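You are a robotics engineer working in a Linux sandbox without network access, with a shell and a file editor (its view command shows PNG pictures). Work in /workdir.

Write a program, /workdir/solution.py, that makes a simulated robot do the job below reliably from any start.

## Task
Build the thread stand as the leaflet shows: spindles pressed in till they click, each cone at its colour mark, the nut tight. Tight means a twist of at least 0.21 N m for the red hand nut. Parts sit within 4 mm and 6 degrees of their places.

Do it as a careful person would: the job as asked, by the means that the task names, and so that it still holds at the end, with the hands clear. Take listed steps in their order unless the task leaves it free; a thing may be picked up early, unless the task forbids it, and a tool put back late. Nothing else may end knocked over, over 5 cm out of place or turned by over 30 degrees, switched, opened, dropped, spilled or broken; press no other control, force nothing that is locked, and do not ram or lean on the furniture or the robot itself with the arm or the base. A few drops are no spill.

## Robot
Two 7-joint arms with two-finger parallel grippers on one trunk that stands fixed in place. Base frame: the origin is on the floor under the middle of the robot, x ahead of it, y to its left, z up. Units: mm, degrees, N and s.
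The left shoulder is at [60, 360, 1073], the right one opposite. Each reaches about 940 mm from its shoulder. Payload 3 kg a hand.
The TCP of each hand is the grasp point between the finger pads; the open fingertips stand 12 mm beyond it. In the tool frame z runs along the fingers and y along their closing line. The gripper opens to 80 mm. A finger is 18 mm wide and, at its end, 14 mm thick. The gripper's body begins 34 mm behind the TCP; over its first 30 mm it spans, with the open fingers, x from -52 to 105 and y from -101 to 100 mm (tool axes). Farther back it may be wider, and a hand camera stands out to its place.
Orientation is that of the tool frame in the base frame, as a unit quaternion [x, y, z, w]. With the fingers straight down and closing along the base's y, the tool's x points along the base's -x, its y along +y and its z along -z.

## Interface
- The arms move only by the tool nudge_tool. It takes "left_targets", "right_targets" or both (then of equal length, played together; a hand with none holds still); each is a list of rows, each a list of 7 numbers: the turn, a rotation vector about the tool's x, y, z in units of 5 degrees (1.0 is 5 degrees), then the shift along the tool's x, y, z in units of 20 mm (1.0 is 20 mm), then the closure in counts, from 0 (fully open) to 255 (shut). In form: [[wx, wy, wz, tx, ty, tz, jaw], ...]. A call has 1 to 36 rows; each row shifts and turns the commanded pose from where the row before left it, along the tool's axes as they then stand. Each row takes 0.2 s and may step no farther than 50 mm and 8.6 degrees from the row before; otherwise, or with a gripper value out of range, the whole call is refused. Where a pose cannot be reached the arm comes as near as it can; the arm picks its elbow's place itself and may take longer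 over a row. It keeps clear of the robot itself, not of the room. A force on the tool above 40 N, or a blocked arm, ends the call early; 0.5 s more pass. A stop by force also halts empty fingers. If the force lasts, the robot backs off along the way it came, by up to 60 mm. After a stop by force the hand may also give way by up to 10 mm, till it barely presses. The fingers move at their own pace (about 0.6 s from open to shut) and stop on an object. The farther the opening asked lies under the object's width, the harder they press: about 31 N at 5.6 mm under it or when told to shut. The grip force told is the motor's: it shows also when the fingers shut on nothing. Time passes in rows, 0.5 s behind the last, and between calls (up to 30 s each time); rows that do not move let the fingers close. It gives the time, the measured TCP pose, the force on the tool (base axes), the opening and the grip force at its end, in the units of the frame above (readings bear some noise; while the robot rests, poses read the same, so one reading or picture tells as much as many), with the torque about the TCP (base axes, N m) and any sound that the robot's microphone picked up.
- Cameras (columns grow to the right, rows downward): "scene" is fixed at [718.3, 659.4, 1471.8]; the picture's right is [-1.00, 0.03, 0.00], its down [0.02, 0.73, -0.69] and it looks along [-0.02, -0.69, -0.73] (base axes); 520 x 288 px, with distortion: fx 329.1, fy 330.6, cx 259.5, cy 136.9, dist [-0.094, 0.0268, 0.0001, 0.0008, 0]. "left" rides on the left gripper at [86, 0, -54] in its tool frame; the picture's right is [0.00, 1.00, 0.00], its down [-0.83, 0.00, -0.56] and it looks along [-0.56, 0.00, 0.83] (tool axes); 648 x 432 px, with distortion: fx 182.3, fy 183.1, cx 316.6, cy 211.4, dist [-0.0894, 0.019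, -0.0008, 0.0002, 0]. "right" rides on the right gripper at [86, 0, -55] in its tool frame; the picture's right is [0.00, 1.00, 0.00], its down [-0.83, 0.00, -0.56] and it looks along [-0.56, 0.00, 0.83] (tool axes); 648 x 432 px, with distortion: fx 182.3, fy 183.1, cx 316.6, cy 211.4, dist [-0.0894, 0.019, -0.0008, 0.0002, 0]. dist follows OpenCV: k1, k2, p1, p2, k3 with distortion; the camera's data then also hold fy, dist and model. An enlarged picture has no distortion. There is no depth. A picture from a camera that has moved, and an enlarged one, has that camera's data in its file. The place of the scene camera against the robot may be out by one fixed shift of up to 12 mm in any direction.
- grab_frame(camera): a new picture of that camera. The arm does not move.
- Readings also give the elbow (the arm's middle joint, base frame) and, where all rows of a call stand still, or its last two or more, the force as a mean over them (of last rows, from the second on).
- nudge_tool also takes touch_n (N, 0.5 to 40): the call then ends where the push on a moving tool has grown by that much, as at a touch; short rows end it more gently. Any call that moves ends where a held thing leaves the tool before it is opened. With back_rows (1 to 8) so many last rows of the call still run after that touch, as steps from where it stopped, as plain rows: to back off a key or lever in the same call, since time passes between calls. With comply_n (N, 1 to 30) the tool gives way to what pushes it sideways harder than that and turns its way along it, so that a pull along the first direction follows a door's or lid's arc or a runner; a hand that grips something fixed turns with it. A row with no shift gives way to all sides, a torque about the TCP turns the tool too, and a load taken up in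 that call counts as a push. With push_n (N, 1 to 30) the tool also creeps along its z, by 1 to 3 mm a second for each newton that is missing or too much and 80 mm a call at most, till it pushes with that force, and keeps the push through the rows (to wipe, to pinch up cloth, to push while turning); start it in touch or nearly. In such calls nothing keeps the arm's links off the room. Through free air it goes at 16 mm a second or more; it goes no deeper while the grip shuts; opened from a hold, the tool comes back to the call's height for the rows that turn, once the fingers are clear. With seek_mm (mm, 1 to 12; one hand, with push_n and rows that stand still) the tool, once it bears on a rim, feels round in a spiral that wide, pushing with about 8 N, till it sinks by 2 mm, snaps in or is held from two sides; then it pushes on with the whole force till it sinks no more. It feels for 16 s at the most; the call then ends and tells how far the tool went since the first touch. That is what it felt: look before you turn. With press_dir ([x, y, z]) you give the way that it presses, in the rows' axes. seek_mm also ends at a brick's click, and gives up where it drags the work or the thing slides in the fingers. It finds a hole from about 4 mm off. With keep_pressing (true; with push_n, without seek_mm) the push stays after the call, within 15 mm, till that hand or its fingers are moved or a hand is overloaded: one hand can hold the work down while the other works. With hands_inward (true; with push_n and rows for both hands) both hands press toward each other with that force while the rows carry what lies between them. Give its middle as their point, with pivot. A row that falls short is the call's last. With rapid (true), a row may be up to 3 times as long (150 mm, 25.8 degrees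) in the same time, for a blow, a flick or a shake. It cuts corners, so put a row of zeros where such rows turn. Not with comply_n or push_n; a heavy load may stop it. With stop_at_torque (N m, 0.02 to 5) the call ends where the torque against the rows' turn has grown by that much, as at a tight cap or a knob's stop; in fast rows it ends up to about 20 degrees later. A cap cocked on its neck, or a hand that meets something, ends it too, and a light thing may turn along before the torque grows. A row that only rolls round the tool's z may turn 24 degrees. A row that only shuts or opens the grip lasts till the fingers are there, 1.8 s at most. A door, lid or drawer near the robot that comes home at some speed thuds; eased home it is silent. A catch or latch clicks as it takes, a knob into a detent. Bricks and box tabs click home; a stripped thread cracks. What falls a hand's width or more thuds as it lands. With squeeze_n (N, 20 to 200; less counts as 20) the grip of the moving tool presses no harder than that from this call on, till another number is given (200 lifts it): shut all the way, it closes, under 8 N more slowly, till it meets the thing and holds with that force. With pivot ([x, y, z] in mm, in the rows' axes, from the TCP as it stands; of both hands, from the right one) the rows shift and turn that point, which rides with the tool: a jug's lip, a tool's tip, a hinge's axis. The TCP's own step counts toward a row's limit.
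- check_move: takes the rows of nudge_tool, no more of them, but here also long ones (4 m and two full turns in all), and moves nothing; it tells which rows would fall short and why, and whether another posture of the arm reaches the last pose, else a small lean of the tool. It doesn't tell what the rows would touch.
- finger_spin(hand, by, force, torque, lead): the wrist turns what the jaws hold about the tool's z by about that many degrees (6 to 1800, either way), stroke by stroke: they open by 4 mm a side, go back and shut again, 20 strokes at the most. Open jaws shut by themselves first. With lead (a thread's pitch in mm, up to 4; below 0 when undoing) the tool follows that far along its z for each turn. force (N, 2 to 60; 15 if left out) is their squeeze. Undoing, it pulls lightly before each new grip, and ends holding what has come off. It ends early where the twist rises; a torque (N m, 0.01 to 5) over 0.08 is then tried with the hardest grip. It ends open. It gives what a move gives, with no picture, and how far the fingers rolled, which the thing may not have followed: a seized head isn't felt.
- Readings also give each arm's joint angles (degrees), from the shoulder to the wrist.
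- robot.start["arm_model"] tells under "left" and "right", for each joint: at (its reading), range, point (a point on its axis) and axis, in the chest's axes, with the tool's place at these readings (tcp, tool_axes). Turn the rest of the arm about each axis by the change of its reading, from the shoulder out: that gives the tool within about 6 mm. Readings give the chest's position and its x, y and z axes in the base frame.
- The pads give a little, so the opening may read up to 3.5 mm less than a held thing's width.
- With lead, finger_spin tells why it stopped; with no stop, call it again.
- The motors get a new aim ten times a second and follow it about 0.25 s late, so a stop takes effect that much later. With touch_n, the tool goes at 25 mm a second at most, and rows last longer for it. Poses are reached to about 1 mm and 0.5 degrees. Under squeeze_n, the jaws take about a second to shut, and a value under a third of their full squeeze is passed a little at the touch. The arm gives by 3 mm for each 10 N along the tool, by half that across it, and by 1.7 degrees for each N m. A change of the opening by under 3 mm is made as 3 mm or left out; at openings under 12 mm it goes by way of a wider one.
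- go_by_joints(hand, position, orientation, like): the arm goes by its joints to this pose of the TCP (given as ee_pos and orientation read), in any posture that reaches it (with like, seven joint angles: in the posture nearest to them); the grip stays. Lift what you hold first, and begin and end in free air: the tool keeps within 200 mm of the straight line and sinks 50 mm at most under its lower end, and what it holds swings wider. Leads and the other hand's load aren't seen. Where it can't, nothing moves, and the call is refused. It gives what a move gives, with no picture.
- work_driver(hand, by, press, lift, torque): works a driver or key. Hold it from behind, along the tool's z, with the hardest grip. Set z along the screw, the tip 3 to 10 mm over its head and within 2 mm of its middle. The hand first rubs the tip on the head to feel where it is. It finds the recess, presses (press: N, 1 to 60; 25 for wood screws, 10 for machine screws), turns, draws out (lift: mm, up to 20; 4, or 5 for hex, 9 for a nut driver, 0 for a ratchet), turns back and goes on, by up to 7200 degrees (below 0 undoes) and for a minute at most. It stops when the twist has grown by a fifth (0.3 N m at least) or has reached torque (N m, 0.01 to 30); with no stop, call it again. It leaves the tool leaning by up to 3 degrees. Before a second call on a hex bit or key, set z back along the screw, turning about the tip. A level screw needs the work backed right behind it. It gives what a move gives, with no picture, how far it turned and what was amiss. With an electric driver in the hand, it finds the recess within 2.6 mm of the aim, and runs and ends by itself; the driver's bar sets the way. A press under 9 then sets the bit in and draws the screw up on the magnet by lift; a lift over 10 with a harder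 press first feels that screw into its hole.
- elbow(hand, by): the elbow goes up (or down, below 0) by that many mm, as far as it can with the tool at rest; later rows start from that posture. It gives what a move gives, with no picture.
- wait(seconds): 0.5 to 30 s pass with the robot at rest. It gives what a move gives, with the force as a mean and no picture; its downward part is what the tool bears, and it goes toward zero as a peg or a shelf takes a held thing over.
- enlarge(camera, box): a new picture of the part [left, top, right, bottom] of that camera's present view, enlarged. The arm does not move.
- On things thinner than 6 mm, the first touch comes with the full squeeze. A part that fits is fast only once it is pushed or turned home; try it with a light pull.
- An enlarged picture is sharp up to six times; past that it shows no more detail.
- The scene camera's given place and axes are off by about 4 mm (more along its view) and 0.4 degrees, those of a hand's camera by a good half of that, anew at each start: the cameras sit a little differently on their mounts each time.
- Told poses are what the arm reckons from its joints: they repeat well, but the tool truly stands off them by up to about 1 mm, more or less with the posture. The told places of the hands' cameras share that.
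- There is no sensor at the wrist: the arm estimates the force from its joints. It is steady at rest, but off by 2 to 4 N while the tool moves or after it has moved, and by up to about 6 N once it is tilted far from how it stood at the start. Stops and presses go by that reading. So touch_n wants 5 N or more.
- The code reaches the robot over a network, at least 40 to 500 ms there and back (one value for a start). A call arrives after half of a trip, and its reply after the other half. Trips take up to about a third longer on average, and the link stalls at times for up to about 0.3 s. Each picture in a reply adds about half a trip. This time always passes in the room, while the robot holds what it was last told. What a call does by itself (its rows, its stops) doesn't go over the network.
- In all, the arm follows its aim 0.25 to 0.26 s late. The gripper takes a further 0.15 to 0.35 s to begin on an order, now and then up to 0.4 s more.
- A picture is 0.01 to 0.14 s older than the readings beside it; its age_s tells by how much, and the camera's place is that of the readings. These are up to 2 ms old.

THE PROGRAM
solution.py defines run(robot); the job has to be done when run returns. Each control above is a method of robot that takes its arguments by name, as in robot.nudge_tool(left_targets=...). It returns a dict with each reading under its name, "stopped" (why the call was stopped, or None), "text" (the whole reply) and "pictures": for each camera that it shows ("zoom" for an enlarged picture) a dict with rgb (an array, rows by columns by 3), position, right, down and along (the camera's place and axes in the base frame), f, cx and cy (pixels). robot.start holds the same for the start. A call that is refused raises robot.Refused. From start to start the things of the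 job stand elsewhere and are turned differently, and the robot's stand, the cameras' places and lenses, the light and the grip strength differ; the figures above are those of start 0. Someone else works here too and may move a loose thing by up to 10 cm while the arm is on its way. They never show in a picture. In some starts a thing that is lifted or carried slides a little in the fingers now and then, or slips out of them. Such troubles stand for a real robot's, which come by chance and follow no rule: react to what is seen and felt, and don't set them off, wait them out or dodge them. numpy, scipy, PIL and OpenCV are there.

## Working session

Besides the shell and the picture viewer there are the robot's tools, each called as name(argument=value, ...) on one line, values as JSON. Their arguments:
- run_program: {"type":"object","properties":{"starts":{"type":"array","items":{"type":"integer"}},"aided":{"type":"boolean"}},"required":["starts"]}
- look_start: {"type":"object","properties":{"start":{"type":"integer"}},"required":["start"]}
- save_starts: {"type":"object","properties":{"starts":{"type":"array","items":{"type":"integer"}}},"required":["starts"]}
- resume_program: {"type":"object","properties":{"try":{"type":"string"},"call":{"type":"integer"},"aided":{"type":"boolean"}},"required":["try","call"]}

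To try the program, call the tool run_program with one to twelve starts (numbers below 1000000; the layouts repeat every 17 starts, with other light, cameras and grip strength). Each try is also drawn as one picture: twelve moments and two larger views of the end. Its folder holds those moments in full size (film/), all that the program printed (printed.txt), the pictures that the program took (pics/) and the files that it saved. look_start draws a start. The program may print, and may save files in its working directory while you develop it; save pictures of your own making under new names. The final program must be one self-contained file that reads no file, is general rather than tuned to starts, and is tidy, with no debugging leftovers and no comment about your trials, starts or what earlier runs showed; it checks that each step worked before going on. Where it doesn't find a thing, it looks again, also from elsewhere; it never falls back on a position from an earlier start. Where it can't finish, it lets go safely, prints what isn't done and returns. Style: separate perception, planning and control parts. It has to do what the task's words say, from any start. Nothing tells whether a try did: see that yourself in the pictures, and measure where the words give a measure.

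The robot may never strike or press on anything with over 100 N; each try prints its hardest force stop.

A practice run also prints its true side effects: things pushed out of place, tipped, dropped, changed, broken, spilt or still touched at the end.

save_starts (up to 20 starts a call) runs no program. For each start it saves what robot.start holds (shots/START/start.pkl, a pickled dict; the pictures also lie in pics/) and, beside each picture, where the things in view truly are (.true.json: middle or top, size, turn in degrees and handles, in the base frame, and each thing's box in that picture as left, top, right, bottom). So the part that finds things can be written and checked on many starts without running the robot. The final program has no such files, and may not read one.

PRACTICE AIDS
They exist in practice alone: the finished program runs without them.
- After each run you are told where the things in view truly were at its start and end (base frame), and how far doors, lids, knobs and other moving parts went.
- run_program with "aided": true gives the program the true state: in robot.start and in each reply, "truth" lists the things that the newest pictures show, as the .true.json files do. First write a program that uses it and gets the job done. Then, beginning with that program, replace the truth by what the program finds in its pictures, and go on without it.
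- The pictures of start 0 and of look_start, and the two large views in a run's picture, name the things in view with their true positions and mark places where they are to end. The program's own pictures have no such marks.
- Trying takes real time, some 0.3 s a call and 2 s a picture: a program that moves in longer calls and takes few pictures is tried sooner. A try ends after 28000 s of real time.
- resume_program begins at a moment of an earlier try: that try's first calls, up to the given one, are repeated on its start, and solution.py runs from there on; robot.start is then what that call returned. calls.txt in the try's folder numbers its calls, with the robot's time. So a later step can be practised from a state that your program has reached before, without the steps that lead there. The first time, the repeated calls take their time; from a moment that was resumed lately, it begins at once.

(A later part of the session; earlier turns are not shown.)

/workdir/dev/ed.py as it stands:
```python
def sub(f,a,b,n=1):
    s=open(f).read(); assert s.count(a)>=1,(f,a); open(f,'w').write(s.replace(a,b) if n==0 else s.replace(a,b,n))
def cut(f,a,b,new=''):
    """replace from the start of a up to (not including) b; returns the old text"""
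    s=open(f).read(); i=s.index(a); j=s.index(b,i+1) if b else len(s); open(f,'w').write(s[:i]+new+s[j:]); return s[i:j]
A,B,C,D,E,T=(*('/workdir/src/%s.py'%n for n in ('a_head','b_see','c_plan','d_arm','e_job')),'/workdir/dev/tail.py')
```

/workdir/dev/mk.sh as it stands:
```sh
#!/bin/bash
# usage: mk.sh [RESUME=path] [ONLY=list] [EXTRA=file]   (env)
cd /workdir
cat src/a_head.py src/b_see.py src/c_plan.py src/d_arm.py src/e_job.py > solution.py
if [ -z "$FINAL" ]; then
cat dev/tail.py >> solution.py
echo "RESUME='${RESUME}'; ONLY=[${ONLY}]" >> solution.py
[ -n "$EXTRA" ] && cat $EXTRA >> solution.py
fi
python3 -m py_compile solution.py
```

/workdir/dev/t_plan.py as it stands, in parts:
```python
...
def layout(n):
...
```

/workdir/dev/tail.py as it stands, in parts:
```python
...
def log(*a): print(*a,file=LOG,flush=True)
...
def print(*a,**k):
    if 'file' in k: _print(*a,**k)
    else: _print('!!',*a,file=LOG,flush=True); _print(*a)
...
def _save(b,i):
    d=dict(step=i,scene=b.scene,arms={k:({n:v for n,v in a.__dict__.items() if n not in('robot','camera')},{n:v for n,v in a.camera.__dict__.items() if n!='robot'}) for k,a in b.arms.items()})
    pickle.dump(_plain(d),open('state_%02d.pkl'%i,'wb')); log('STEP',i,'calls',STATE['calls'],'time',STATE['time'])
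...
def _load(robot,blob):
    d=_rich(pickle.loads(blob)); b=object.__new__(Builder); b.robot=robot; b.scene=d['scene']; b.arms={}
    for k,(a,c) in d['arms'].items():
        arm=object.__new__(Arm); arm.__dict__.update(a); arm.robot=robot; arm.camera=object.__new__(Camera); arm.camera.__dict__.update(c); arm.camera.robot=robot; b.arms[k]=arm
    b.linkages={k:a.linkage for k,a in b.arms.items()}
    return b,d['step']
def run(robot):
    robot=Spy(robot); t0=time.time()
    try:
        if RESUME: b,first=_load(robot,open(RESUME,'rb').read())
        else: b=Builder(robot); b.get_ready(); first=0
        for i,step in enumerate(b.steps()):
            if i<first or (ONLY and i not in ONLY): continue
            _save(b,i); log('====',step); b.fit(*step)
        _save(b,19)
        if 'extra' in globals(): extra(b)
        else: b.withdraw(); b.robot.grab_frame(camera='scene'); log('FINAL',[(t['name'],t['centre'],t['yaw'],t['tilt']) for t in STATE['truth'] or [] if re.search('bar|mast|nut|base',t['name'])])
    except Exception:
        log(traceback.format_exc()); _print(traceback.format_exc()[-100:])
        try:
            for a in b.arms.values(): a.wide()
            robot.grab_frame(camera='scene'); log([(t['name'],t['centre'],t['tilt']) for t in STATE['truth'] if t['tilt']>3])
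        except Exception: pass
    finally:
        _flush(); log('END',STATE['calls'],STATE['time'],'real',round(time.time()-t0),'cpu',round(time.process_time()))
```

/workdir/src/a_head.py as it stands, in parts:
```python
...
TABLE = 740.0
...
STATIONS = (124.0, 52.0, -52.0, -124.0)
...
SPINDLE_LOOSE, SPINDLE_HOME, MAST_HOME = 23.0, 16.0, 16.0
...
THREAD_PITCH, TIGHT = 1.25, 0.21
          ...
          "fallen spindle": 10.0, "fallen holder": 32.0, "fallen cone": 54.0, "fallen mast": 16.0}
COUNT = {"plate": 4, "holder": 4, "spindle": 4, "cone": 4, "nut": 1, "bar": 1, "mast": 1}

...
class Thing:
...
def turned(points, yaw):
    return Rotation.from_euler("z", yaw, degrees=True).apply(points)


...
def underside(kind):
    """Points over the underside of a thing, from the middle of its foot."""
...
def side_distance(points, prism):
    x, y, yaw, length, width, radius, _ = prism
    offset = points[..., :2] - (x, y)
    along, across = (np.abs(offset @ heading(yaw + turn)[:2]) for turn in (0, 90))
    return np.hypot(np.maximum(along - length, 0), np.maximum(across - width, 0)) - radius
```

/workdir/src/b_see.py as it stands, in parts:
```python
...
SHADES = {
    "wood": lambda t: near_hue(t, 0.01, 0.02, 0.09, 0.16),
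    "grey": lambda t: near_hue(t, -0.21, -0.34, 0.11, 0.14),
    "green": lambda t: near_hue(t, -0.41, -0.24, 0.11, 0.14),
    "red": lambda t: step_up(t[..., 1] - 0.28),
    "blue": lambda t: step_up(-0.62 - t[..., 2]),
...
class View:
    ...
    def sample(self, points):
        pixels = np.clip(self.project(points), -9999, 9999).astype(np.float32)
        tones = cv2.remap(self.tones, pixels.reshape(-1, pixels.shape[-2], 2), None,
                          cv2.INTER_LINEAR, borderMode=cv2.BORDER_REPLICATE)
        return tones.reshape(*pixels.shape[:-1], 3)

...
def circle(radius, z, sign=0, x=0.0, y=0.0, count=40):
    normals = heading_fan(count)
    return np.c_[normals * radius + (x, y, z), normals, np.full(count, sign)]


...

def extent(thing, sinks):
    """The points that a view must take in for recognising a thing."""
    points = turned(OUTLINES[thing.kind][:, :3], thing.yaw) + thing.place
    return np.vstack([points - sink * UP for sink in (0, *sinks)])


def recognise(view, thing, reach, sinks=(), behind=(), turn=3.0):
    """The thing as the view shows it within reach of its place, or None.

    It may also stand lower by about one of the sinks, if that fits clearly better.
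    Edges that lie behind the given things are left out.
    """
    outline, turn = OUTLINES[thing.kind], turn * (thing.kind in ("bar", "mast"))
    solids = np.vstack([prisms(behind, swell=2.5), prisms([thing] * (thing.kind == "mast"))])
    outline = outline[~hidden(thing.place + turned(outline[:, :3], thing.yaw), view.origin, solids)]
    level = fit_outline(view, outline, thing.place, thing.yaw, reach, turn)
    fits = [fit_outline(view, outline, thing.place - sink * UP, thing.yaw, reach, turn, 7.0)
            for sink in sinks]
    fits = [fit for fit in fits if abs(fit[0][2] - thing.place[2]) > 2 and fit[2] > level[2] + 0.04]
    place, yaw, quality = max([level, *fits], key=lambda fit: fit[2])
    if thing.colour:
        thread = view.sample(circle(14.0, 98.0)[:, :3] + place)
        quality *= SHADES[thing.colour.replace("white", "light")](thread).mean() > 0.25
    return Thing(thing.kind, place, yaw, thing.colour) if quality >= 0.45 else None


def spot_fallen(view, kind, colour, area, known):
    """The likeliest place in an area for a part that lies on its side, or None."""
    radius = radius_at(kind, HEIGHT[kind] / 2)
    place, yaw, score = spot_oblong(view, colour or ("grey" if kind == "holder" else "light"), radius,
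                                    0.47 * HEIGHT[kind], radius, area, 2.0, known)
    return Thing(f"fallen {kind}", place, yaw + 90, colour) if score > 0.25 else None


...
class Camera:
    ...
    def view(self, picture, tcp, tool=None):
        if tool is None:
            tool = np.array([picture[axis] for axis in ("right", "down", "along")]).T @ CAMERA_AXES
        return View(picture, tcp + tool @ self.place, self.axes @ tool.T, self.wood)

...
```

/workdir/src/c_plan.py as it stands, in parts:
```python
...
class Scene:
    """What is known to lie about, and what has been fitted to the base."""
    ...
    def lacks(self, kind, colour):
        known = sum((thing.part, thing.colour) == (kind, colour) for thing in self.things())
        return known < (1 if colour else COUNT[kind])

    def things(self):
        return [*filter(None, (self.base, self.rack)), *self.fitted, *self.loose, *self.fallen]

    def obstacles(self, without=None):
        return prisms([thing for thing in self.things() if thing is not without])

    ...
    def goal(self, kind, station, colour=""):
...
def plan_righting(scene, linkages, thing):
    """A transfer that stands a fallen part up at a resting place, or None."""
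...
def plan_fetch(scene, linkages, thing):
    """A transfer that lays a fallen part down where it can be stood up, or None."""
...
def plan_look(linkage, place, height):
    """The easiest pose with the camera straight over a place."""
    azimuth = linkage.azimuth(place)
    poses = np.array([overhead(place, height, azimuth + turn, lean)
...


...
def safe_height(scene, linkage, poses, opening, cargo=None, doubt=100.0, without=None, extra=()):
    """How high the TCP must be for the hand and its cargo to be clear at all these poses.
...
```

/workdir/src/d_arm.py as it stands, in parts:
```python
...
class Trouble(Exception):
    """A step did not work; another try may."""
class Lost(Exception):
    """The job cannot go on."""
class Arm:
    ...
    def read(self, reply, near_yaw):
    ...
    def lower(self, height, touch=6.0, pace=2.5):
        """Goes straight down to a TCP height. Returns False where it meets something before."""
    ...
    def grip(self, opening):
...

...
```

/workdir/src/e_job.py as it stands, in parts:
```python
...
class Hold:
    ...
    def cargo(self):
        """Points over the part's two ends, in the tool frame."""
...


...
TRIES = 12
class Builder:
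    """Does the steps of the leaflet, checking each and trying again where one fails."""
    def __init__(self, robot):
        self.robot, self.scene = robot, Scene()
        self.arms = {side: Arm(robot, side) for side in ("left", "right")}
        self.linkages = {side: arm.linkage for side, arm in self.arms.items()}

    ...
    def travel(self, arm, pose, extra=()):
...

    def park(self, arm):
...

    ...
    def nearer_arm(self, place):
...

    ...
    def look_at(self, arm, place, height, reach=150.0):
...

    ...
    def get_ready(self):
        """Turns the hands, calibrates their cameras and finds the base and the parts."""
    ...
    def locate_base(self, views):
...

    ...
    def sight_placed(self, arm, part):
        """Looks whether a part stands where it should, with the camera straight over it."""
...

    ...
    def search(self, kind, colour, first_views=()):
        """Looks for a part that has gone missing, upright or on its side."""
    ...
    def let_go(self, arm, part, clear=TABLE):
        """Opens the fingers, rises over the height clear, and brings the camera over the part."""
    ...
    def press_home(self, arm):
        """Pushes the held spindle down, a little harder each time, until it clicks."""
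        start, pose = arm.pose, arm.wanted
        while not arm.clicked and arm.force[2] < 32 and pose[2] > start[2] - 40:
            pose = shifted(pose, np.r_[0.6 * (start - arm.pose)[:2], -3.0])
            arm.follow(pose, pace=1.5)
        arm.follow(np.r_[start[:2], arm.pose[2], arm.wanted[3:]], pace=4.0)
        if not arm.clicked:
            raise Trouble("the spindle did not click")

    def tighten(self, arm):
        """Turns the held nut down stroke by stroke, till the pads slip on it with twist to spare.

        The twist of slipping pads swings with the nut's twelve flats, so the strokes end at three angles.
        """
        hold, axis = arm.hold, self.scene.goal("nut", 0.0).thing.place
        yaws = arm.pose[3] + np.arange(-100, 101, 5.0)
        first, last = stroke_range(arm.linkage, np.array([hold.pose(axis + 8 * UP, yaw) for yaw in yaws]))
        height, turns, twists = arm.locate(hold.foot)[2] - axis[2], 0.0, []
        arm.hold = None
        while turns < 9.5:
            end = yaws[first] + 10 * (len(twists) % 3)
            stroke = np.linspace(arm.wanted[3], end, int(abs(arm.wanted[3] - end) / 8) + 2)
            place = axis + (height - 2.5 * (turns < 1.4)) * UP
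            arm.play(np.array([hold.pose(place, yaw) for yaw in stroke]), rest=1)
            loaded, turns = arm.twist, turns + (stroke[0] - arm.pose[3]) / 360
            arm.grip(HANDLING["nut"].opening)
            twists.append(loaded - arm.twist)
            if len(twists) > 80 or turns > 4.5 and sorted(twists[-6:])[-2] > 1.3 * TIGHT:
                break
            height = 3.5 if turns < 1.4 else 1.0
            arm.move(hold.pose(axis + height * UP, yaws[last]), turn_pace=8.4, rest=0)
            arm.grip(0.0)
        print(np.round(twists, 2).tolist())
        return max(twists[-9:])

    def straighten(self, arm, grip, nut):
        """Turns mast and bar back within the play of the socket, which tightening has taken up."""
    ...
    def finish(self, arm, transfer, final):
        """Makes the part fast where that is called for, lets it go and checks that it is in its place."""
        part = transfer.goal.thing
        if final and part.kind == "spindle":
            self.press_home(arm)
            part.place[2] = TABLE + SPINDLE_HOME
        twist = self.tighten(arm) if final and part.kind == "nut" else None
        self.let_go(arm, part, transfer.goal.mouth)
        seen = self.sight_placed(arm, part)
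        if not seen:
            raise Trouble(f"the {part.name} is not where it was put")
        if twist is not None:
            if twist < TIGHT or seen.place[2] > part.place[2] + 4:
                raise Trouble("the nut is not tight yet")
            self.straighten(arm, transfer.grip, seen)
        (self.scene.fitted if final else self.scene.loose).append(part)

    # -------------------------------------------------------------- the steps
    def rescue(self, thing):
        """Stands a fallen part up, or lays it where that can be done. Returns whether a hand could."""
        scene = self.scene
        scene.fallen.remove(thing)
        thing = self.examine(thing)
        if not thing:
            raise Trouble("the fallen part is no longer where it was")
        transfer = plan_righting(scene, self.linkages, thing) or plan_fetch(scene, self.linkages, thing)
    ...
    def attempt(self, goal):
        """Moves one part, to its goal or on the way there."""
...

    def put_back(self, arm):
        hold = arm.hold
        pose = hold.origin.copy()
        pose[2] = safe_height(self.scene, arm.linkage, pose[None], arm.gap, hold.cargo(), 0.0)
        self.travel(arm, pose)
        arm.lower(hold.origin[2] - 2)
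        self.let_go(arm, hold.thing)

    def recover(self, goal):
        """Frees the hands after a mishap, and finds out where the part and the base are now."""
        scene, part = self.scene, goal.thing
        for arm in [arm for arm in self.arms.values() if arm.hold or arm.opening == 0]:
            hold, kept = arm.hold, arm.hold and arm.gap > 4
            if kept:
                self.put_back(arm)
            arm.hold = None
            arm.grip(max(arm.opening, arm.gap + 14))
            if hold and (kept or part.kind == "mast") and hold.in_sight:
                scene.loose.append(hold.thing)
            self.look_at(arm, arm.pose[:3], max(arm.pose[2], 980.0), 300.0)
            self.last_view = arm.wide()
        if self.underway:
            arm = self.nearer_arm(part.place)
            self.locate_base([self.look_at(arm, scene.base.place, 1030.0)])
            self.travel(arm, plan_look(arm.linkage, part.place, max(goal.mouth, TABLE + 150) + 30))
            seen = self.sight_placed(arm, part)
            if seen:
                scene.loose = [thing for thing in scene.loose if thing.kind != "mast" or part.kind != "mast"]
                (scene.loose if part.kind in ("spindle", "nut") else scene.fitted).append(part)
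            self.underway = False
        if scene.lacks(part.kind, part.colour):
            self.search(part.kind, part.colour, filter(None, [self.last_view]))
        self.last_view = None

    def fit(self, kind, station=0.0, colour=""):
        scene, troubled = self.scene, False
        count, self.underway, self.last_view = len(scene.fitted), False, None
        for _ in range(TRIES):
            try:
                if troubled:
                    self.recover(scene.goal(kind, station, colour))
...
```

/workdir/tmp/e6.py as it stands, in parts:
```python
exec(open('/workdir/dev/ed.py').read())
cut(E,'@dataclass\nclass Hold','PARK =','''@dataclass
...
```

```bash
cd /workdir && cat > tmp/e7.py <<'E'
exec(open('/workdir/dev/ed.py').read())
cut(B,'''    if thing.colour:
        thread =''','''

def spot_fallen''','''    if quality < LEAST_SIGHTING.get(thing.kind, 0.45) or thing.colour not in ("", thread_colour(view, place)):
        return None
    return Thing(thing.kind, place, yaw, thing.colour)
''')
sub(B,'''def recognise(view''','''def thread_colour(view, place):
    """The shade round the tip of a cone; white, which shadows tint, is what is left over."""
    tones = view.sample(circle(14.0, 98.0)[:, :3] + place)
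    return next((shade for shade in ("red", "blue", "yellow", "green", "wood")
                 if SHADES[shade](tones).mean() > 0.4), "white")


def recognise(view''')
sub(B,'''

def extent''','''LEAST_SIGHTING = {"seated holder": 0.55}


def extent''')
E
python3 tmp/e7.py && sed -n '/^LEAST_SCORE/,/^def spot_fallen/p' src/b_see.py
```

```text
LEAST_SCORE = {"plate": 0.9, "holder": 0.62, "nut": 0.42, "spindle": 0.8, "mast": 0.6,
               **dict.fromkeys(COLOURS, 0.58)}
LEAST_QUALITY = {"plate": 0.5, "holder": 0.5, "nut": 0.6, "spindle": 0.5, "mast": 0.5,
                 "cone": 0.64, "base": 0.6}
LEAST_SIGHTING = {"seated holder": 0.55}


def extent(thing, sinks):
    """The points that a view must take in for recognising a thing."""
    points = turned(OUTLINES[thing.kind][:, :3], thing.yaw) + thing.place
    return np.vstack([points - sink * UP for sink in (0, *sinks)])


def thread_colour(view, place):
    """The shade round the tip of a cone; white, which shadows tint, is what is left over."""
    tones = view.sample(circle(14.0, 98.0)[:, :3] + place)
    return next((shade for shade in ("red", "blue", "yellow", "green", "wood")
                 if SHADES[shade](tones).mean() > 0.4), "white")


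def recognise(view, thing, reach, sinks=(), behind=(), turn=3.0):
    """The thing as the view shows it within reach of its place, or None.

    It may also stand lower by about one of the sinks, if that fits clearly better.
    Edges that lie behind the given things are left out.
    """
    outline, turn = OUTLINES[thing.kind], turn * (thing.kind in ("bar", "mast"))
    solids = np.vstack([prisms(behind, swell=2.5), prisms([thing] * (thing.kind == "mast"))])
    outline = outline[~hidden(thing.place + turned(outline[:, :3], thing.yaw), view.origin, solids)]
    level = fit_outline(view, outline, thing.place, thing.yaw, reach, turn)
    fits = [fit_outline(view, outline, thing.place - sink * UP, thing.yaw, reach, turn, 7.0)
            for sink in sinks]
    fits = [fit for fit in fits if abs(fit[0][2] - thing.place[2]) > 2 and fit[2] > level[2] + 0.04]
    place, yaw, quality = max([level, *fits], key=lambda fit: fit[2])
    if quality < LEAST_SIGHTING.get(thing.kind, 0.45) or thing.colour not in ("", thread_colour(view, place)):
        return None
    return Thing(thing.kind, place, yaw, thing.colour)


def spot_fallen(view, kind, colour, area, known):
```

```bash
cd /workdir && cat > tmp/e8.py <<'E'
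exec(open('/workdir/dev/ed.py').read())
sub(E,'''        self.robot, self.scene = robot, Scene()
''','''        self.robot, self.scene, self.underway = robot, Scene(), False
''')
sub(E,'''        """Pushes the held spindle down, a little harder each time, until it clicks."""''','''        """Pushes the held spindle down, a little harder each time. Returns whether it clicked."""''')
sub(E,'''        if not arm.clicked:
            raise Trouble("the spindle did not click")
''','''        return arm.clicked
''')
sub(E,'''        return max(twists[-9:])
''','''        return max(twists[-9:]) >= TIGHT
''')
cut(E,'''        part = transfer.goal.thing
        if final and part.kind == "spindle":''','''    # -------------------------------------------------------------- the steps''','''        part, fast = transfer.goal.thing, True
        if final and part.kind == "spindle":
            fast, part.place[2] = self.press_home(arm), TABLE + SPINDLE_HOME
        if final and part.kind == "nut":
            fast = self.tighten(arm)
        self.let_go(arm, part, transfer.goal.mouth)
        seen = self.sight_placed(arm, part)
        if not seen:
            raise Trouble(f"the {part.name} is not where it was put")
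        if not fast or seen.place[2] > part.place[2] + 4:
            raise Trouble(f"the {part.name} is not fast yet")
        if final and part.kind == "nut":
            self.straighten(arm, transfer.grip, seen)
        (self.scene.fitted if final else self.scene.loose).append(part)

''')
cut(E,'''    def put_back(self, arm):''',None,'''    def put_back(self, arm):
        hold = arm.hold
        pose = hold.origin.copy()
        pose[2] = safe_height(self.scene, arm.linkage, pose[None], arm.gap, hold.cargo(), 0.0)
        self.travel(arm, pose)
        arm.lower(hold.origin[2] - 2)
        self.let_go(arm, hold.thing)

    def free_hand(self, arm):
        """Takes back what the hand still holds, and opens it."""
        hold, kept = arm.hold, arm.hold and arm.gap > 4
        if kept:
            self.put_back(arm)
        arm.hold = None
        arm.grip(min(max(arm.opening, arm.gap + 14), 80.0))
        if hold and hold.in_sight and (kept or hold.thing.kind == "mast"):
            self.scene.loose.append(hold.thing)

    def recover(self, goal):
        """Frees the hands after a mishap, and finds out where the part and the base are now."""
        scene, part, views = self.scene, goal.thing, []
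        for arm in [arm for arm in self.arms.values() if arm.hold or arm.opening == 0]:
            self.free_hand(arm)
            views.append(self.look_at(arm, arm.pose[:3], max(arm.pose[2], 980.0), 300.0))
        if self.underway:
            arm = self.nearer_arm(part.place)
            self.locate_base([self.look_at(arm, scene.base.place, 1030.0)])
            self.travel(arm, plan_look(arm.linkage, part.place, max(goal.mouth, TABLE + 150) + 30))
            if self.sight_placed(arm, part):
                scene.loose = [thing for thing in scene.loose if not thing.kind == part.kind == "mast"]
                (scene.loose if part.kind in ("spindle", "nut") else scene.fitted).append(part)
            self.underway = False
        if scene.lacks(part.kind, part.colour):
            self.search(part.kind, part.colour, views)

    def fit(self, kind, station=0.0, colour=""):
        scene, count, troubled = self.scene, len(self.scene.fitted), False
        for _ in range(TRIES):
            try:
                if troubled:
                    self.recover(scene.goal(kind, station, colour))
                troubled = False
                if len(scene.fitted) == count:
                    self.attempt(scene.goal(kind, station, colour))
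                if len(scene.fitted) > count:
                    self.underway = False
                    return
            except Trouble as trouble:
                print(f"Trying again: {trouble}.")
                troubled = True
        raise Lost(f"the {scene.goal(kind, station, colour).thing.name} could not be fitted")

    def steps(self):
        """The kind, station and colour of each part, in the leaflet's order."""
        cones = sorted(self.scene.marks.items(), key=lambda mark: mark[1])
        return [*((kind, station) for kind in ("spindle", "plate", "holder") for station in STATIONS),
                *(("cone", station, colour) for colour, station in cones),
                ("mast",), ("bar",), ("nut",)]

    def withdraw(self):
        """Sets down whatever is still held, and takes the hands clear of the work."""
        for arm in sorted(self.arms.values(), key=lambda arm: arm.opening):
            try:
                if arm.hold or arm.opening == 0:
                    self.free_hand(arm)
                self.park(arm)
            except (Trouble, self.robot.Refused) as trouble:
                print(f"The {arm.side} hand could not be taken clear: {trouble}.")


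def run(robot):
    builder = Builder(robot)
    try:
        builder.get_ready()
        for step in builder.steps():
            builder.fit(*step)
    except (Lost, Trouble, robot.Refused) as reason:
        print(f"Giving up: {reason}.")
    builder.withdraw()
    missing = builder.scene.still_to_fit()
    print(f"Not fitted: {', '.join(missing)}." if missing else "The thread stand is built.")
''')
sub(C,'''    def things(self):''','''    def still_to_fit(self):
        counts = {kind: count - sum(thing.kind == kind for thing in self.fitted) for kind, count in COUNT.items()}
        return [f"{count} {kind}{'s' * (count > 1)}" for kind, count in counts.items() if count]

    def things(self):''')
sub(A,'''COUNT = {"plate": 4, "holder": 4, "spindle": 4, "cone": 4, "nut": 1, "bar": 1, "mast": 1}''','''COUNT = {"spindle": 4, "plate": 4, "holder": 4, "cone": 4, "mast": 1, "bar": 1, "nut": 1}''')
sub(T,'''_save(b,i); log('====',step); b.fit(*step)''','''_save(b,i); log('====',step)
            try: b.fit(*step)
            except Lost as e:
                print('LOST',e)
                if not ONLY: raise
                b.withdraw(); b.underway=False''')
sub(T,'''b.robot=robot; b.scene''','''b.robot=robot; b.underway=False; b.scene''')
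E
python3 tmp/e8.py && echo "SAB.update(spindle=1,holder=1,cone=1,plate=1)" > tmp/sab1.py && ONLY=3,7,11,12 EXTRA=tmp/sab1.py dev/mk.sh && cat > tmp/t_fall.py <<'E'
import sys; sys.path.insert(0,'/workdir/dev')
from t_plan import *
rng=np.random.default_rng(0)
sc,L=layout(int(sys.argv[1]))
for kind in ('spindle','holder','cone','mast'):
    out=[]; t0=time.time()
    for i in range(8):
        while True:
            th=Thing('fallen '+kind,np.array([rng.uniform(580,900),rng.uniform(-350,350),740.]),rng.uniform(-180,180))
            o=th.place+turned(underside(th.kind),th.yaw)
            if min(side_distance(o,p).min() for p in sc.obstacles())>0: break
        sc.fallen=[th]
        r=plan_righting(sc,L,th); f=None if r else plan_fetch(sc,L,th)
        out.append('%d,%d/%d:%s'%(*th.place[:2],th.yaw,'R' if r else 'F' if f else '-'))
        sc.fallen=[]
    print(kind,' '.join(out),'%.0fs'%(time.time()-t0),flush=True)
E
time python3 tmp/t_fall.py 4
```

```text
spindle 585,219/148:F 879,221/-179:F 636,254/14:- 675,-54/-169:R 694,50/-64:R 656,263/-158:- 643,309/-48:- 720,318/0:F 36s
holder 716,84/178:R 739,20/102:- 712,164/76:F 876,327/-174:- 856,336/164:- 836,296/-84:- 592,162/41:R 589,153/-174:R 7s
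cone 898,-128/-114:- 898,196/-5:- 818,246/-129:- 706,344/152:F 610,-346/-63:R 897,-164/119:- 807,240/64:F 698,53/22:R 16s
mast 720,191/0:F 625,-340/-23:R 664,253/-82:F 699,-18/-102:R 607,57/84:F 681,272/-84:F 581,154/63:F 616,118/-177:R 12s
real	1m11.840s
user	1m11.921s
sys	0m0.088s
```

```bash
cd /workdir && tail -3 solution.py && ls runs | tail -3
```

```text
        _flush(); log('END',STATE['calls'],STATE['time'],'real',round(time.time()-t0),'cpu',round(time.process_time()))
RESUME=''; ONLY=[3,7,11,12]
SAB.update(spindle=1,holder=1,cone=1,plate=1)
021_start4
021_start8
021_start9
```

run_program(starts=[1,2,3,5,6,7], aided=true)

```text
start 1: the program ran to its end; ended at 583 s after 223 calls; force stops 0; side effects: ts holder0 on the floor; picture: runs/022_start1/film.png
truly, at the start (base frame, mm): stand base middle [789.0, 7.0, 762.0], turned -91.0 degrees; black cone plate middle [577.0, -177.0, 745.0], turned -99.0 degrees; cone holder middle [609.0, 102.0, 757.0], turned -84.0 degrees; red thread cone middle [610.0, 306.0, 794.0], turned -113.0 degrees; black cone plate middle [623.0, -347.0, 745.0], turned -117.0 degrees; cone holder middle [682.0, 74.0, 757.0], turned -81.0 degrees; white thread cone middle [798.0, 247.0, 794.0], turned -89.0 degrees; black cone plate middle [659.0, -213.0, 745.0], turned -104.0 degrees; cone holder middle [694.0, -6.0, 757.0], turned -82.0 degrees; blue thread cone middle [767.0, 369.0, 794.0], turned -121.0 degrees; black cone plate middle [716.0, -306.0, 745.0], turned -121.0 degrees; cone holder middle [621.0, -65.0, 757.0], turned -95.0 degrees; yellow thread cone middle [699.0, 272.0, 794.0], turned -74.0 degrees; square mast middle [826.0, -203.0, 851.0], turned -79.0 degrees; thread guide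 bar middle [557.0, 11.0, 746.0], turned -87.0 degrees; spindle middle [835.0, -247.0, 795.0], turned -79.0 degrees
truly, at the end (base frame, mm): stand base middle [789.0, 7.0, 762.0], turned -91.0 degrees; black cone plate middle [577.0, -177.0, 745.0], turned -99.0 degrees; cone holder middle [546.0, -198.0, 14.0], turned 69.0 degrees; red thread cone middle [610.0, 306.0, 794.0], turned -113.0 degrees; black cone plate middle [623.0, -347.0, 745.0], turned -117.0 degrees; cone holder middle [682.0, 74.0, 757.0], turned -81.0 degrees; white thread cone middle [798.0, 247.0, 794.0], turned -89.0 degrees; black cone plate middle [700.0, -155.0, 745.0], turned -75.0 degrees; cone holder middle [694.0, -6.0, 757.0], turned -82.0 degrees; blue thread cone middle [767.0, 369.0, 794.0], turned -121.0 degrees; black cone plate middle [795.0, -117.0, 777.0], turned -62.0 degrees; cone holder middle [621.0, -65.0, 757.0], turned -95.0 degrees; yellow thread cone middle [699.0, 272.0, 794.0], turned -74.0 degrees; square mast middle [827.0, -200.0, 851.0], turned -79.0 degrees; thread guide bar middle [557.0, 11.0, 746.0], turned -87.0 degrees; spindle middle [836.0, -244.0, 795.0], turned -78.0 degrees
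Trying again: dropped.
Trying again: the spindle is no longer where it was.
Trying again: the spindle is no longer where it was.
Trying again: dropped.
Trying again: dropped.
Trying again: the fallen part is no longer where it was.
Trying again: the hand fell short of its place.
Trying again: the hand fell short of its place.
Trying again: the hand fell short of its place.
Trying again: the hand fell short of its place.
Trying again: the hand fell short of its place.
Trying again: the hand fell short of its place.
Trying again: the hand fell short of its place.
Trying again: the hand fell short of its place.
Trying again: the hand fell short of its place.
Trying again: the hand fell short of its place.
LOST the holder could not be fitted
The left hand could not be taken clear: the hand fell short of its place.
Trying again: the hand fell short of its place.
Trying again: the hand fell short of its place.
Trying again: the hand fell short of its place.
Trying again: the hand fell short of its place.
Trying again: the hand fell short of its place.
Trying again: the hand fell short of its place.
Trying again: the hand fell short of its place.
Trying again: the hand fell short of its place.
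Trying again: the hand fell short of its place.
Trying again: the hand fell short of its place.
Trying again: the hand fell short of its place.
Trying again: the hand fell short of its place.
LOST the yellow cone could not be fitted
The left hand could not be taken clear: the hand fell short of its place.

start 2: the program ran to its end; ended at 1382 s after 561 calls; force stops 1, the hardest at 42 N; side effects: none; picture: runs/022_start2/film.png
truly, at the start (base frame, mm): stand base middle [777.0, 11.0, 762.0], turned -84.0 degrees; black cone plate middle [576.0, -209.0, 745.0], turned -101.0 degrees; cone holder middle [666.0, 103.0, 757.0], turned -100.0 degrees; red thread cone middle [603.0, 319.0, 794.0], turned -85.0 degrees; black cone plate middle [617.0, -327.0, 745.0], turned -99.0 degrees; cone holder middle [635.0, 45.0, 757.0], turned -87.0 degrees; white thread cone middle [791.0, 232.0, 794.0], turned -103.0 degrees; black cone plate middle [732.0, -203.0, 745.0], turned -94.0 degrees; cone holder middle [652.0, -40.0, 757.0], turned -65.0 degrees; blue thread cone middle [716.0, 315.0, 794.0], turned -104.0 degrees; black cone plate middle [750.0, -298.0, 745.0], turned -72.0 degrees; cone holder middle [638.0, -103.0, 757.0], turned -80.0 degrees; yellow thread cone middle [694.0, 225.0, 794.0], turned -92.0 degrees; square mast middle [875.0, -238.0, 851.0], turned -99.0 degrees; thread guide bar middle [574.0, 8.0, 746.0], turned -95.0 degrees; spindle middle [868.0, -283.0, 795.0], turned -99.0 degrees
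truly, at the end (base frame, mm): stand base middle [777.0, 11.0, 762.0], turned -84.0 degrees; black cone plate middle [576.0, -209.0, 745.0], turned -101.0 degrees; cone holder middle [780.0, -297.0, 757.0], turned -53.0 degrees; red thread cone middle [603.0, 319.0, 794.0], turned -85.0 degrees; black cone plate middle [617.0, -327.0, 745.0], turned -99.0 degrees; cone holder middle [597.0, -65.0, 757.0], turned -37.0 degrees; white thread cone middle [791.0, 232.0, 794.0], turned -103.0 degrees; black cone plate middle [732.0, -203.0, 745.0], turned -94.0 degrees; cone holder middle [652.0, -40.0, 757.0], turned -65.0 degrees; blue thread cone middle [716.0, 315.0, 794.0], turned -104.0 degrees; black cone plate middle [677.0, -293.0, 745.0], turned -70.0 degrees; cone holder middle [638.0, -103.0, 757.0], turned -80.0 degrees; yellow thread cone middle [649.0, 39.0, 794.0], turned -99.0 degrees; square mast middle [875.0, -238.0, 851.0], turned -99.0 degrees; thread guide bar middle [573.0, 8.0, 746.0], turned -95.0 degrees; spindle middle [868.0, -283.0, 795.0], turned -99.0 degrees
Trying again: dropped.
Trying again: the spindle is no longer where it was.
Trying again: the spindle is no longer where it was.
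Trying again: the spindle is no longer where it was.
Trying again: no spindle is to be had.
Trying again: no spindle is to be had.
Trying again: no spindle is to be had.
Trying again: no spindle is to be had.
Trying again: no spindle is to be had.
Trying again: no spindle is to be had.
Trying again: no spindle is to be had.
Trying again: no spindle is to be had.
LOST the spindle could not be fitted
Trying again: dropped.
Trying again: the plate slipped out of the fingers.
Trying again: the place for the plate is not where it was.
Trying again: the place for the plate is not where it was.
Trying again: the place for the plate is not where it was.
Trying again: the place for the plate is not where it was.
Trying again: the place for the plate is not where it was.
Trying again: the place for the plate is not where it was.
Trying again: the place for the plate is not where it was.
Trying again: the place for the plate is not where it was.
Trying again: the place for the plate is not where it was.
Trying again: the place for the plate is not where it was.
LOST the plate could not be fitted
Trying again: dropped.
Trying again: the place for the holder is not where it was.
Trying again: the place for the holder is not where it was.
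Trying again: the holder slipped out of the fingers.
Trying again: the holder is not where it was put.
Trying again: the hand fell short of its place.
Trying again: the hand fell short of its place.
Trying again: the hand fell short of its place.
Trying again: the hand fell short of its place.
Trying again: the hand fell short of its place.
Trying again: the hand fell short of its place.
LOST the holder could not be fitted
The right hand could not be taken clear: the hand fell short of its place.
Trying again: dropped.
Trying again: the hand fell short of its place.
Trying again: the hand fell short of its place.
Trying again: the hand fell short of its place.
Trying again: the hand fell short of its place.
Trying again: the hand fell short of its place.
Trying again: the hand fell short of its place.
Trying again: the hand fell short of its place.
Trying again: the hand fell short of its place.
Trying again: the hand fell short of its place.
LOST the yellow cone could not be fitted
The right hand could not be taken clear: the hand fell short of its place.

start 3: the program ran to its end; ended at 559 s after 166 calls; force stops 0; side effects: none; picture: runs/022_start3/film.png
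truly, at the start (base frame, mm): stand base middle [822.0, -3.0, 762.0], turned -96.0 degrees; black cone plate middle [579.0, -196.0, 745.0], turned -99.0 degrees; cone holder middle [711.0, 118.0, 757.0], turned -76.0 degrees; red thread cone middle [732.0, 315.0, 794.0], turned -83.0 degrees; black cone plate middle [645.0, -307.0, 745.0], turned -101.0 degrees; cone holder middle [676.0, 25.0, 757.0], turned -72.0 degrees; white thread cone middle [881.0, 246.0, 794.0], turned -69.0 degrees; black cone plate middle [750.0, -220.0, 745.0], turned -86.0 degrees; cone holder middle [681.0, -33.0, 757.0], turned -97.0 degrees; blue thread cone middle [881.0, 342.0, 794.0], turned -67.0 degrees; black cone plate middle [727.0, -315.0, 745.0], turned -94.0 degrees; cone holder middle [713.0, -130.0, 757.0], turned -91.0 degrees; yellow thread cone middle [779.0, 224.0, 794.0], turned -114.0 degrees; square mast middle [834.0, -248.0, 851.0], turned -91.0 degrees; thread guide bar middle [608.0, 19.0, 746.0], turned -84.0 degrees; spindle middle [833.0, -293.0, 795.0], turned -91.0 degrees
truly, at the end (base frame, mm): stand base middle [822.0, -3.0, 762.0], turned -96.0 degrees; black cone plate middle [579.0, -196.0, 745.0], turned -99.0 degrees; cone holder middle [711.0, 118.0, 757.0], turned -76.0 degrees; red thread cone middle [732.0, 315.0, 794.0], turned -83.0 degrees; black cone plate middle [645.0, -307.0, 745.0], turned -101.0 degrees; cone holder middle [676.0, 25.0, 757.0], turned -72.0 degrees; white thread cone middle [881.0, 246.0, 794.0], turned -69.0 degrees; black cone plate middle [750.0, -220.0, 745.0], turned -86.0 degrees; cone holder middle [681.0, -33.0, 757.0], turned -97.0 degrees; blue thread cone middle [881.0, 342.0, 794.0], turned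 -67.0 degrees; black cone plate middle [727.0, -315.0, 745.0], turned -94.0 degrees; cone holder middle [713.0, -130.0, 757.0], turned -91.0 degrees; yellow thread cone middle [817.0, 217.0, 763.0], turned -99.0 degrees; square mast middle [834.0, -248.0, 851.0], turned -91.0 degrees; thread guide bar middle [608.0, 19.0, 746.0], turned -84.0 degrees; spindle middle [833.0, -293.0, 795.0], turned -91.0 degrees
 its place.
Trying again: the hand fell short of its place.
Trying again: the hand fell short of its place.
Trying again: the hand fell short of its place.
Trying again: the hand fell short of its place.
Trying again: the hand fell short of its place.
Trying again: the hand fell short of its place.
Trying again: the hand fell short of its place.
LOST the spindle could not be fitted
The right hand could not be taken clear: the hand fell short of its place.
Trying again: the hand fell short of its place.
Trying again: the hand fell short of its place.
Trying again: the hand fell short of its place.
Trying again: the hand fell short of its place.
Trying again: the hand fell short of its place.
Trying again: the hand fell short of its place.
Trying again: the hand fell short of its place.
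Trying again: the hand fell short of its place.
Trying again: the hand fell short of its place.
Trying again: the hand fell short of its place.
Trying again: the hand fell short of its place.
Trying again: the hand fell short of its place.
LOST the plate could not be fitted
The right hand could not be taken clear: the hand fell short of its place.
Trying again: the hand fell short of its place.
Trying again: the hand fell short of its place.
Trying again: the hand fell short of its place.
Trying again: the hand fell short of its place.
Trying again: the hand fell short of its place.
Trying again: the hand fell short of its place.
Trying again: the hand fell short of its place.
Trying again: the hand fell short of its place.
Trying again: the hand fell short of its place.
Trying again: the hand fell short of its place.
Trying again: the hand fell short of its place.
Trying again: the hand fell short of its place.
LOST the holder could not be fitted
The right hand could not be taken clear: the hand fell short of its place.
Trying again: dropped.
Trying again: the hand fell short of its place.
Trying again: the hand fell short of its place.
Trying again: the hand fell short of its place.
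Trying again: the hand fell short of its place.
Trying again: the hand fell short of its place.
Trying again: the hand fell short of its place.
Trying again: the hand fell short of its place.
Trying again: the hand fell short of its place.
Trying again: the hand fell short of its place.
Trying again: the hand fell short of its place.
Trying again: the hand fell short of its place.
LOST the yellow cone could not be fitted
The right hand could not be taken clear: the hand fell short of its place.

start 5: the program ran to its end; ended at 656 s after 278 calls; force stops 0; side effects: none; picture: runs/022_start5/film.png
truly, at the start (base frame, mm): stand base middle [779.0, 26.0, 762.0], turned -89.0 degrees; black cone plate middle [591.0, -207.0, 745.0], turned -108.0 degrees; cone holder middle [637.0, 85.0, 757.0], turned -98.0 degrees; red thread cone middle [712.0, 317.0, 794.0], turned -122.0 degrees; black cone plate middle [611.0, -326.0, 745.0], turned -71.0 degrees; cone holder middle [660.0, 24.0, 757.0], turned -96.0 degrees; white thread cone middle [843.0, 251.0, 794.0], turned -101.0 degrees; black cone plate middle [708.0, -222.0, 745.0], turned -94.0 degrees; cone holder middle [655.0, -45.0, 757.0], turned -83.0 degrees; blue thread cone middle [924.0, 318.0, 794.0], turned -71.0 degrees; black cone plate middle [770.0, -322.0, 745.0], turned -98.0 degrees; cone holder middle [623.0, -127.0, 757.0], turned -105.0 degrees; yellow thread cone middle [697.0, 235.0, 794.0], turned -94.0 degrees; square mast middle [850.0, -264.0, 851.0], turned -83.0 degrees; thread guide bar middle [559.0, 27.0, 746.0], turned -94.0 degrees; spindle middle [855.0, -308.0, 795.0], turned -83.0 degrees
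truly, at the end (base frame, mm): stand base middle [779.0, 26.0, 762.0], turned -89.0 degrees; black cone plate middle [790.0, -98.0, 777.0], turned -132.0 degrees; cone holder middle [790.0, -98.0, 799.0], turned -120.0 degrees; red thread cone middle [712.0, 317.0, 794.0], turned -122.0 degrees; black cone plate middle [611.0, -326.0, 745.0], turned -71.0 degrees; cone holder middle [660.0, 24.0, 757.0], turned -96.0 degrees; white thread cone middle [843.0, 251.0, 794.0], turned -101.0 degrees; black cone plate middle [708.0, -222.0, 745.0], turned -94.0 degrees; cone holder middle [647.0, -36.0, 757.0], turned -91.0 degrees; blue thread cone middle [924.0, 318.0, 794.0], turned -71.0 degrees; black cone plate middle [770.0, -322.0, 745.0], turned -98.0 degrees; cone holder middle [653.0, -151.0, 754.0], turned -48.0 degrees; yellow thread cone middle [792.0, -97.0, 836.0], turned -99.0 degrees; square mast middle [850.0, -264.0, 851.0], turned -83.0 degrees; thread guide bar middle [559.0, 27.0, 746.0], turned -94.0 degrees; spindle middle [855.0, -308.0, 795.0], turned -83.0 degrees
Trying again: dropped.
Trying again: dropped.
Trying again: dropped.
Trying again: dropped.

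start 6: the program ran to its end; ended at 986 s after 440 calls; force stops 1, the hardest at 44 N; side effects: none; picture: runs/022_start6/film.png
truly, at the start (base frame, mm): stand base middle [800.0, 20.0, 762.0], turned -93.0 degrees; black cone plate middle [607.0, -184.0, 745.0], turned -79.0 degrees; cone holder middle [575.0, 20.0, 757.0], turned -83.0 degrees; red thread cone middle [672.0, 364.0, 794.0], turned -62.0 degrees; black cone plate middle [598.0, -296.0, 745.0], turned -81.0 degrees; cone holder middle [680.0, 64.0, 757.0], turned -74.0 degrees; white thread cone middle [836.0, 250.0, 794.0], turned -61.0 degrees; black cone plate middle [730.0, -216.0, 745.0], turned -115.0 degrees; cone holder middle [669.0, -36.0, 757.0], turned -91.0 degrees; blue thread cone middle [791.0, 355.0, 794.0], turned -74.0 degrees; black cone plate middle [765.0, -331.0, 745.0], turned -121.0 degrees; cone holder middle [671.0, -99.0, 757.0], turned -90.0 degrees; yellow thread cone middle [727.0, 263.0, 794.0], turned -106.0 degrees; square mast middle [854.0, -234.0, 851.0], turned -89.0 degrees; thread guide bar middle [621.0, 8.0, 746.0], turned -90.0 degrees; spindle middle [855.0, -279.0, 795.0], turned -89.0 degrees
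truly, at the end (base frame, mm): stand base middle [800.0, 20.0, 762.0], turned -93.0 degrees; black cone plate middle [607.0, -184.0, 745.0], turned -79.0 degrees; cone holder middle [575.0, 20.0, 757.0], turned -83.0 degrees; red thread cone middle [672.0, 364.0, 794.0], turned -62.0 degrees; black cone plate middle [598.0, -296.0, 745.0], turned -81.0 degrees; cone holder middle [560.0, 229.0, 754.0], turned -51.0 degrees; white thread cone middle [836.0, 250.0, 794.0], turned -61.0 degrees; black cone plate middle [730.0, -216.0, 745.0], turned -115.0 degrees; cone holder middle [669.0, -36.0, 757.0], turned -91.0 degrees; blue thread cone middle [791.0, 355.0, 794.0], turned -74.0 degrees; black cone plate middle [765.0, -331.0, 745.0], turned -121.0 degrees; cone holder middle [671.0, -99.0, 757.0], turned -90.0 degrees; yellow thread cone middle [799.0, -103.0, 810.0], turned -137.0 degrees; square mast middle [854.0, -234.0, 851.0], turned -89.0 degrees; thread guide bar middle [621.0, 8.0, 746.0], turned -90.0 degrees; spindle middle [855.0, -279.0, 795.0], turned -89.0 degrees
Trying again: dropped.
Trying again: the hand fell short of its place.
Trying again: the hand fell short of its place.
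Trying again: the hand fell short of its place.
Trying again: the hand fell short of its place.
Trying again: the hand fell short of its place.
Trying again: the hand fell short of its place.
Trying again: the hand fell short of its place.
Trying again: the hand fell short of its place.
Trying again: the hand fell short of its place.
Trying again: the hand fell short of its place.
Trying again: the hand fell short of its place.
LOST the spindle could not be fitted
The right hand could not be taken clear: the hand fell short of its place.
Trying again: the hand fell short of its place.
Trying again: the hand fell short of its place.
Trying again: the hand fell short of its place.
Trying again: the hand fell short of its place.
Trying again: the hand fell short of its place.
Trying again: the hand fell short of its place.
Trying again: the hand fell short of its place.
Trying again: the hand fell short of its place.
Trying again: the hand fell short of its place.
Trying again: the hand fell short of its place.
Trying again: the hand fell short of its place.
Trying again: the hand fell short of its place.
LOST the plate could not be fitted
The right hand could not be taken clear: the hand fell short of its place.
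Trying again: the hand fell short of its place.
Trying again: the hand fell short of its place.
Trying again: the hand fell short of its place.
Trying again: the hand fell short of its place.
Trying again: the hand fell short of its place.
Trying again: the hand fell short of its place.
Trying again: the hand fell short of its place.
Trying again: the hand fell short of its place.
Trying again: dropped.
Trying again: the fallen holder slipped out of the fingers.
Trying again: the hand was stopped on its way.
LOST the holder could not be fitted
Trying again: dropped.
Trying again: the yellow cone is not where it was put.
Trying again: the yellow cone is not where it was put.
Trying again: the yellow cone is not where it was put.
Trying again: the yellow cone is not where it was put.
Trying again: the yellow cone is not where it was put.
Trying again: the yellow cone is not where it was put.
Trying again: the yellow cone is not where it was put.
Trying again: the yellow cone is not where it was put.
Trying again: the yellow cone is not where it was put.
LOST the yellow cone could not be fitted

start 7: the program ran to its end; ended at 461 s after 203 calls; force stops 0; side effects: none; picture: runs/022_start7/film.png
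truly, at the start (base frame, mm): stand base middle [770.0, 7.0, 762.0], turned -93.0 degrees; black cone plate middle [648.0, -182.0, 745.0], turned -124.0 degrees; cone holder middle [644.0, 85.0, 757.0], turned -82.0 degrees; red thread cone middle [728.0, 332.0, 794.0], turned -107.0 degrees; black cone plate middle [591.0, -278.0, 745.0], turned -75.0 degrees; cone holder middle [640.0, 16.0, 757.0], turned -80.0 degrees; white thread cone middle [892.0, 150.0, 794.0], turned -98.0 degrees; black cone plate middle [730.0, -210.0, 745.0], turned -90.0 degrees; cone holder middle [621.0, -39.0, 757.0], turned -86.0 degrees; blue thread cone middle [814.0, 313.0, 794.0], turned -62.0 degrees; black cone plate middle [708.0, -302.0, 745.0], turned -74.0 degrees; cone holder middle [670.0, -102.0, 757.0], turned -88.0 degrees; yellow thread cone middle [789.0, 223.0, 794.0], turned -85.0 degrees; square mast middle [808.0, -246.0, 851.0], turned -83.0 degrees; thread guide bar middle [569.0, -57.0, 746.0], turned -86.0 degrees; spindle middle [813.0, -290.0, 795.0], turned -83.0 degrees
truly, at the end (base frame, mm): stand base middle [770.0, 7.0, 762.0], turned -93.0 degrees; black cone plate middle [648.0, -182.0, 745.0], turned -124.0 degrees; cone holder middle [773.0, -118.0, 799.0], turned -99.0 degrees; red thread cone middle [728.0, 332.0, 794.0], turned -107.0 degrees; black cone plate middle [772.0, -118.0, 777.0], turned -58.0 degrees; cone holder middle [624.0, -13.0, 754.0], turned -47.0 degrees; white thread cone middle [892.0, 150.0, 794.0], turned -98.0 degrees; black cone plate middle [730.0, -210.0, 745.0], turned -90.0 degrees; cone holder middle [604.0, -49.0, 757.0], turned -36.0 degrees; blue thread cone middle [814.0, 313.0, 794.0], turned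 -62.0 degrees; black cone plate middle [708.0, -302.0, 745.0], turned -74.0 degrees; cone holder middle [670.0, -102.0, 757.0], turned -88.0 degrees; yellow thread cone middle [798.0, 41.0, 790.0], turned -109.0 degrees; square mast middle [808.0, -246.0, 851.0], turned -83.0 degrees; thread guide bar middle [568.0, -57.0, 746.0], turned -86.0 degrees; spindle middle [813.0, -290.0, 795.0], turned -83.0 degrees
Trying again: dropped.
Trying again: dropped.
Trying again: dropped.
Trying again: dropped.
Trying again: no yellow cone is to be had.
Trying again: no yellow cone is to be had.
Trying again: no yellow cone is to be had.
Trying again: no yellow cone is to be had.
Trying again: no yellow cone is to be had.
Trying again: no yellow cone is to be had.
Trying again: no yellow cone is to be had.
Trying again: no yellow cone is to be had.
Trying again: no yellow cone is to be had.
Trying again: no yellow cone is to be had.
Trying again: no yellow cone is to be had.
LOST the yellow cone could not be fitted
```

```bash
cd /workdir && for s in 1 3 6; do echo "## $s"; f=runs/022_start$s/log.txt; n=$(grep -n "fell short" $f | head -1 | cut -d: -f1); sed -n "$((n-7)),$((n+4))p" $f | sed -E "s/  +/ /g; s/\[ /[/g; s/ \]/]/g" | cut -c1-260; done
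```

```text
## 1
 181 r [483.2 -182.8 885.2 -4.3 35.] e [-0.2 -0.8 -0.2 0.1 0.2] F [0. -1. 0.9] T -0.12 g 14.0 q-32,97 
 survey 60 s2 p3 h3 c4 m1 b1 n1
NOTE fallen 61 fallen holder [620. -327.8 740.] 45 q 0.41 False [([546.0, -198.0, 14.0], 69.0, 95)]
 184 r [700. -480. 1050. -20. 20.] e [0.1 -0.5 -0.5 0. -0.1] F [0.3 -0.3 0.3] T -0.2 g 14.0 q10,-3 
 185 l [800. 330. 1020. 0. 35.] e [-0.7 -0.4 -0.1 0. -0.2] F [0.7 -0.7 -1.4] T 0.14 g 79.9 q24,-2 
 survey 62 s2 p3 h3 c4 m1 b1 n1
 187 l [959.5 26.9 885.2 -20.3 35.] e [-34.3 62.8 134.4 4.4 0.3] F [1.7 -0.7 -2.3] T 0.07 g 79.9 q67,5 ['left hand out of reach, approached as far as the arm can: row 11 (row 11: the arm is stretched; short by 33.0 mm and 2.0 degrees)']
!! Trying again: the hand fell short of its place.
 188 l [690. 230. 1010. 0. 25.] e [-48.3 42.8 135.2 4.1 -0.2] F [0.8 -1.5 -0.9] T 0.16 g 79.9 q-7,0 
!! Trying again: the hand fell short of its place.
 189 l [690. 230. 1010. 0. 25.] e [-48.5 42.3 134.3 4.5 -0.2] F [-0.6 -1.8 -2.6] T 0.17 g 79.9 q-7,-1 
!! Trying again: the hand fell short of its place.
## 3
 survey 21 s3 p4 h4 c4 m1 b1 n1
 56 l [911.3 62.8 905. -19.3 35.] e [-0.1 0.4 -0.2 0. 0.1] F [-1.3 -3.3 -1.8] T 0.0 g 80.0 q71,15 
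 survey 22 s3 p4 h4 c4 m1 b1 n1
NOTE fallen 23 fallen spindle [999.4 -57.4 740.] -87 q 0.61 True []
RECOVER []
 59 l [700. 480. 1050. 20. 20.] e [0.1 0. 0.5 -0.2 0.1] F [-0.5 -1.9 -1.6] T -0.16 g 80.0 q10,6 
 60 r [962.3 -69.3 905. 17.8 35.] e [-35.9 -53.4 144.3 -4.9 -1.9] F [-1.1 1.7 -1.7] T -0.12 g 14.0 q68,20 ['right hand out of reach, approached as far as the arm can: row 15 (row 15: the arm is stretched; short by 27.0 mm and 2.0 degrees)']
!! Trying again: the hand fell short of its place.
 61 r [700. -480. 1050. -20. 20.] e [-64.8 -29.4 156.6 -4.9 -1.6] F [0.6 2.4 0.4] T 0.01 g 14.0 q-5,7 
!! Trying again: the hand fell short of its place.
 62 l [690. 230. 1010. 0. 25.] e [0.3 -0.1 -0.1 0.1 -0.] F [-0.9 -2.2 -2.4] T -0.14 g 80.0 q11,14 
 survey 24 s3 p4 h4 c4 m1 b1 n1
## 6
 37 r [763.6 -214. 980. 11.7 35.] e [-0.2 -0.6 0.4 0.1 -0.1] F [-1.1 -0.8 0.5] T -0.02 g 14.1 q25,12 
 survey 11 s3 p4 h4 c4 m1 b1 n1
 39 r [765.6 1.8 1030. 27.2 35.] e [-0.5 -0.6 -0.2 -0. 0.] F [-1.2 -1.2 -0.9] T -0.05 g 14.1 q33,19 
 survey 12 s3 p4 h4 c4 m1 b1 n1
 41 r [765.4 -117.4 920. 19. 35.] e [0.1 0.3 -0.5 0.3 0.1] F [-1. -1.6 -1.8] T -0.13 g 14.1 q35,9 
 see 13 spindle [802.2 -104.7 763.] d None q 0.38 []
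 43 r [959.7 -200.6 905. 10.1 35.] e [-4. -0. 45.9 -0.2 -0.1] F [-0.1 -0.4 -2.5] T -0.11 g 14.1 q75,13 ['right hand out of reach, approached as far as the arm can: row 9 (row 9: the arm is stretched; short by 4.0 mm and 0.0 degrees)']
!! Trying again: the hand fell short of its place.
 44 r [700. -480. 1050. -20. 20.] e [251.2 279.6 -13.8 29.9 15.1] F [-0.5 -0.6 -1.] T -0.11 g 14.1 q67,6 ['right hand out of reach, approached as far as the arm can: row 4 (row 4: the arm is stretched; short by 24.0 mm and 0.0 degrees)']
!! Trying again: the hand fell short of its place.
 45 l [690. 230. 1010. 0. 25.] e [0.1 0. -0.3 0.3 0.1] F [-0.1 -0.4 -0.2] T 0.03 g 79.9 q11,12 
 survey 14 s3 p4 h4 c4 m1 b1 n1
```

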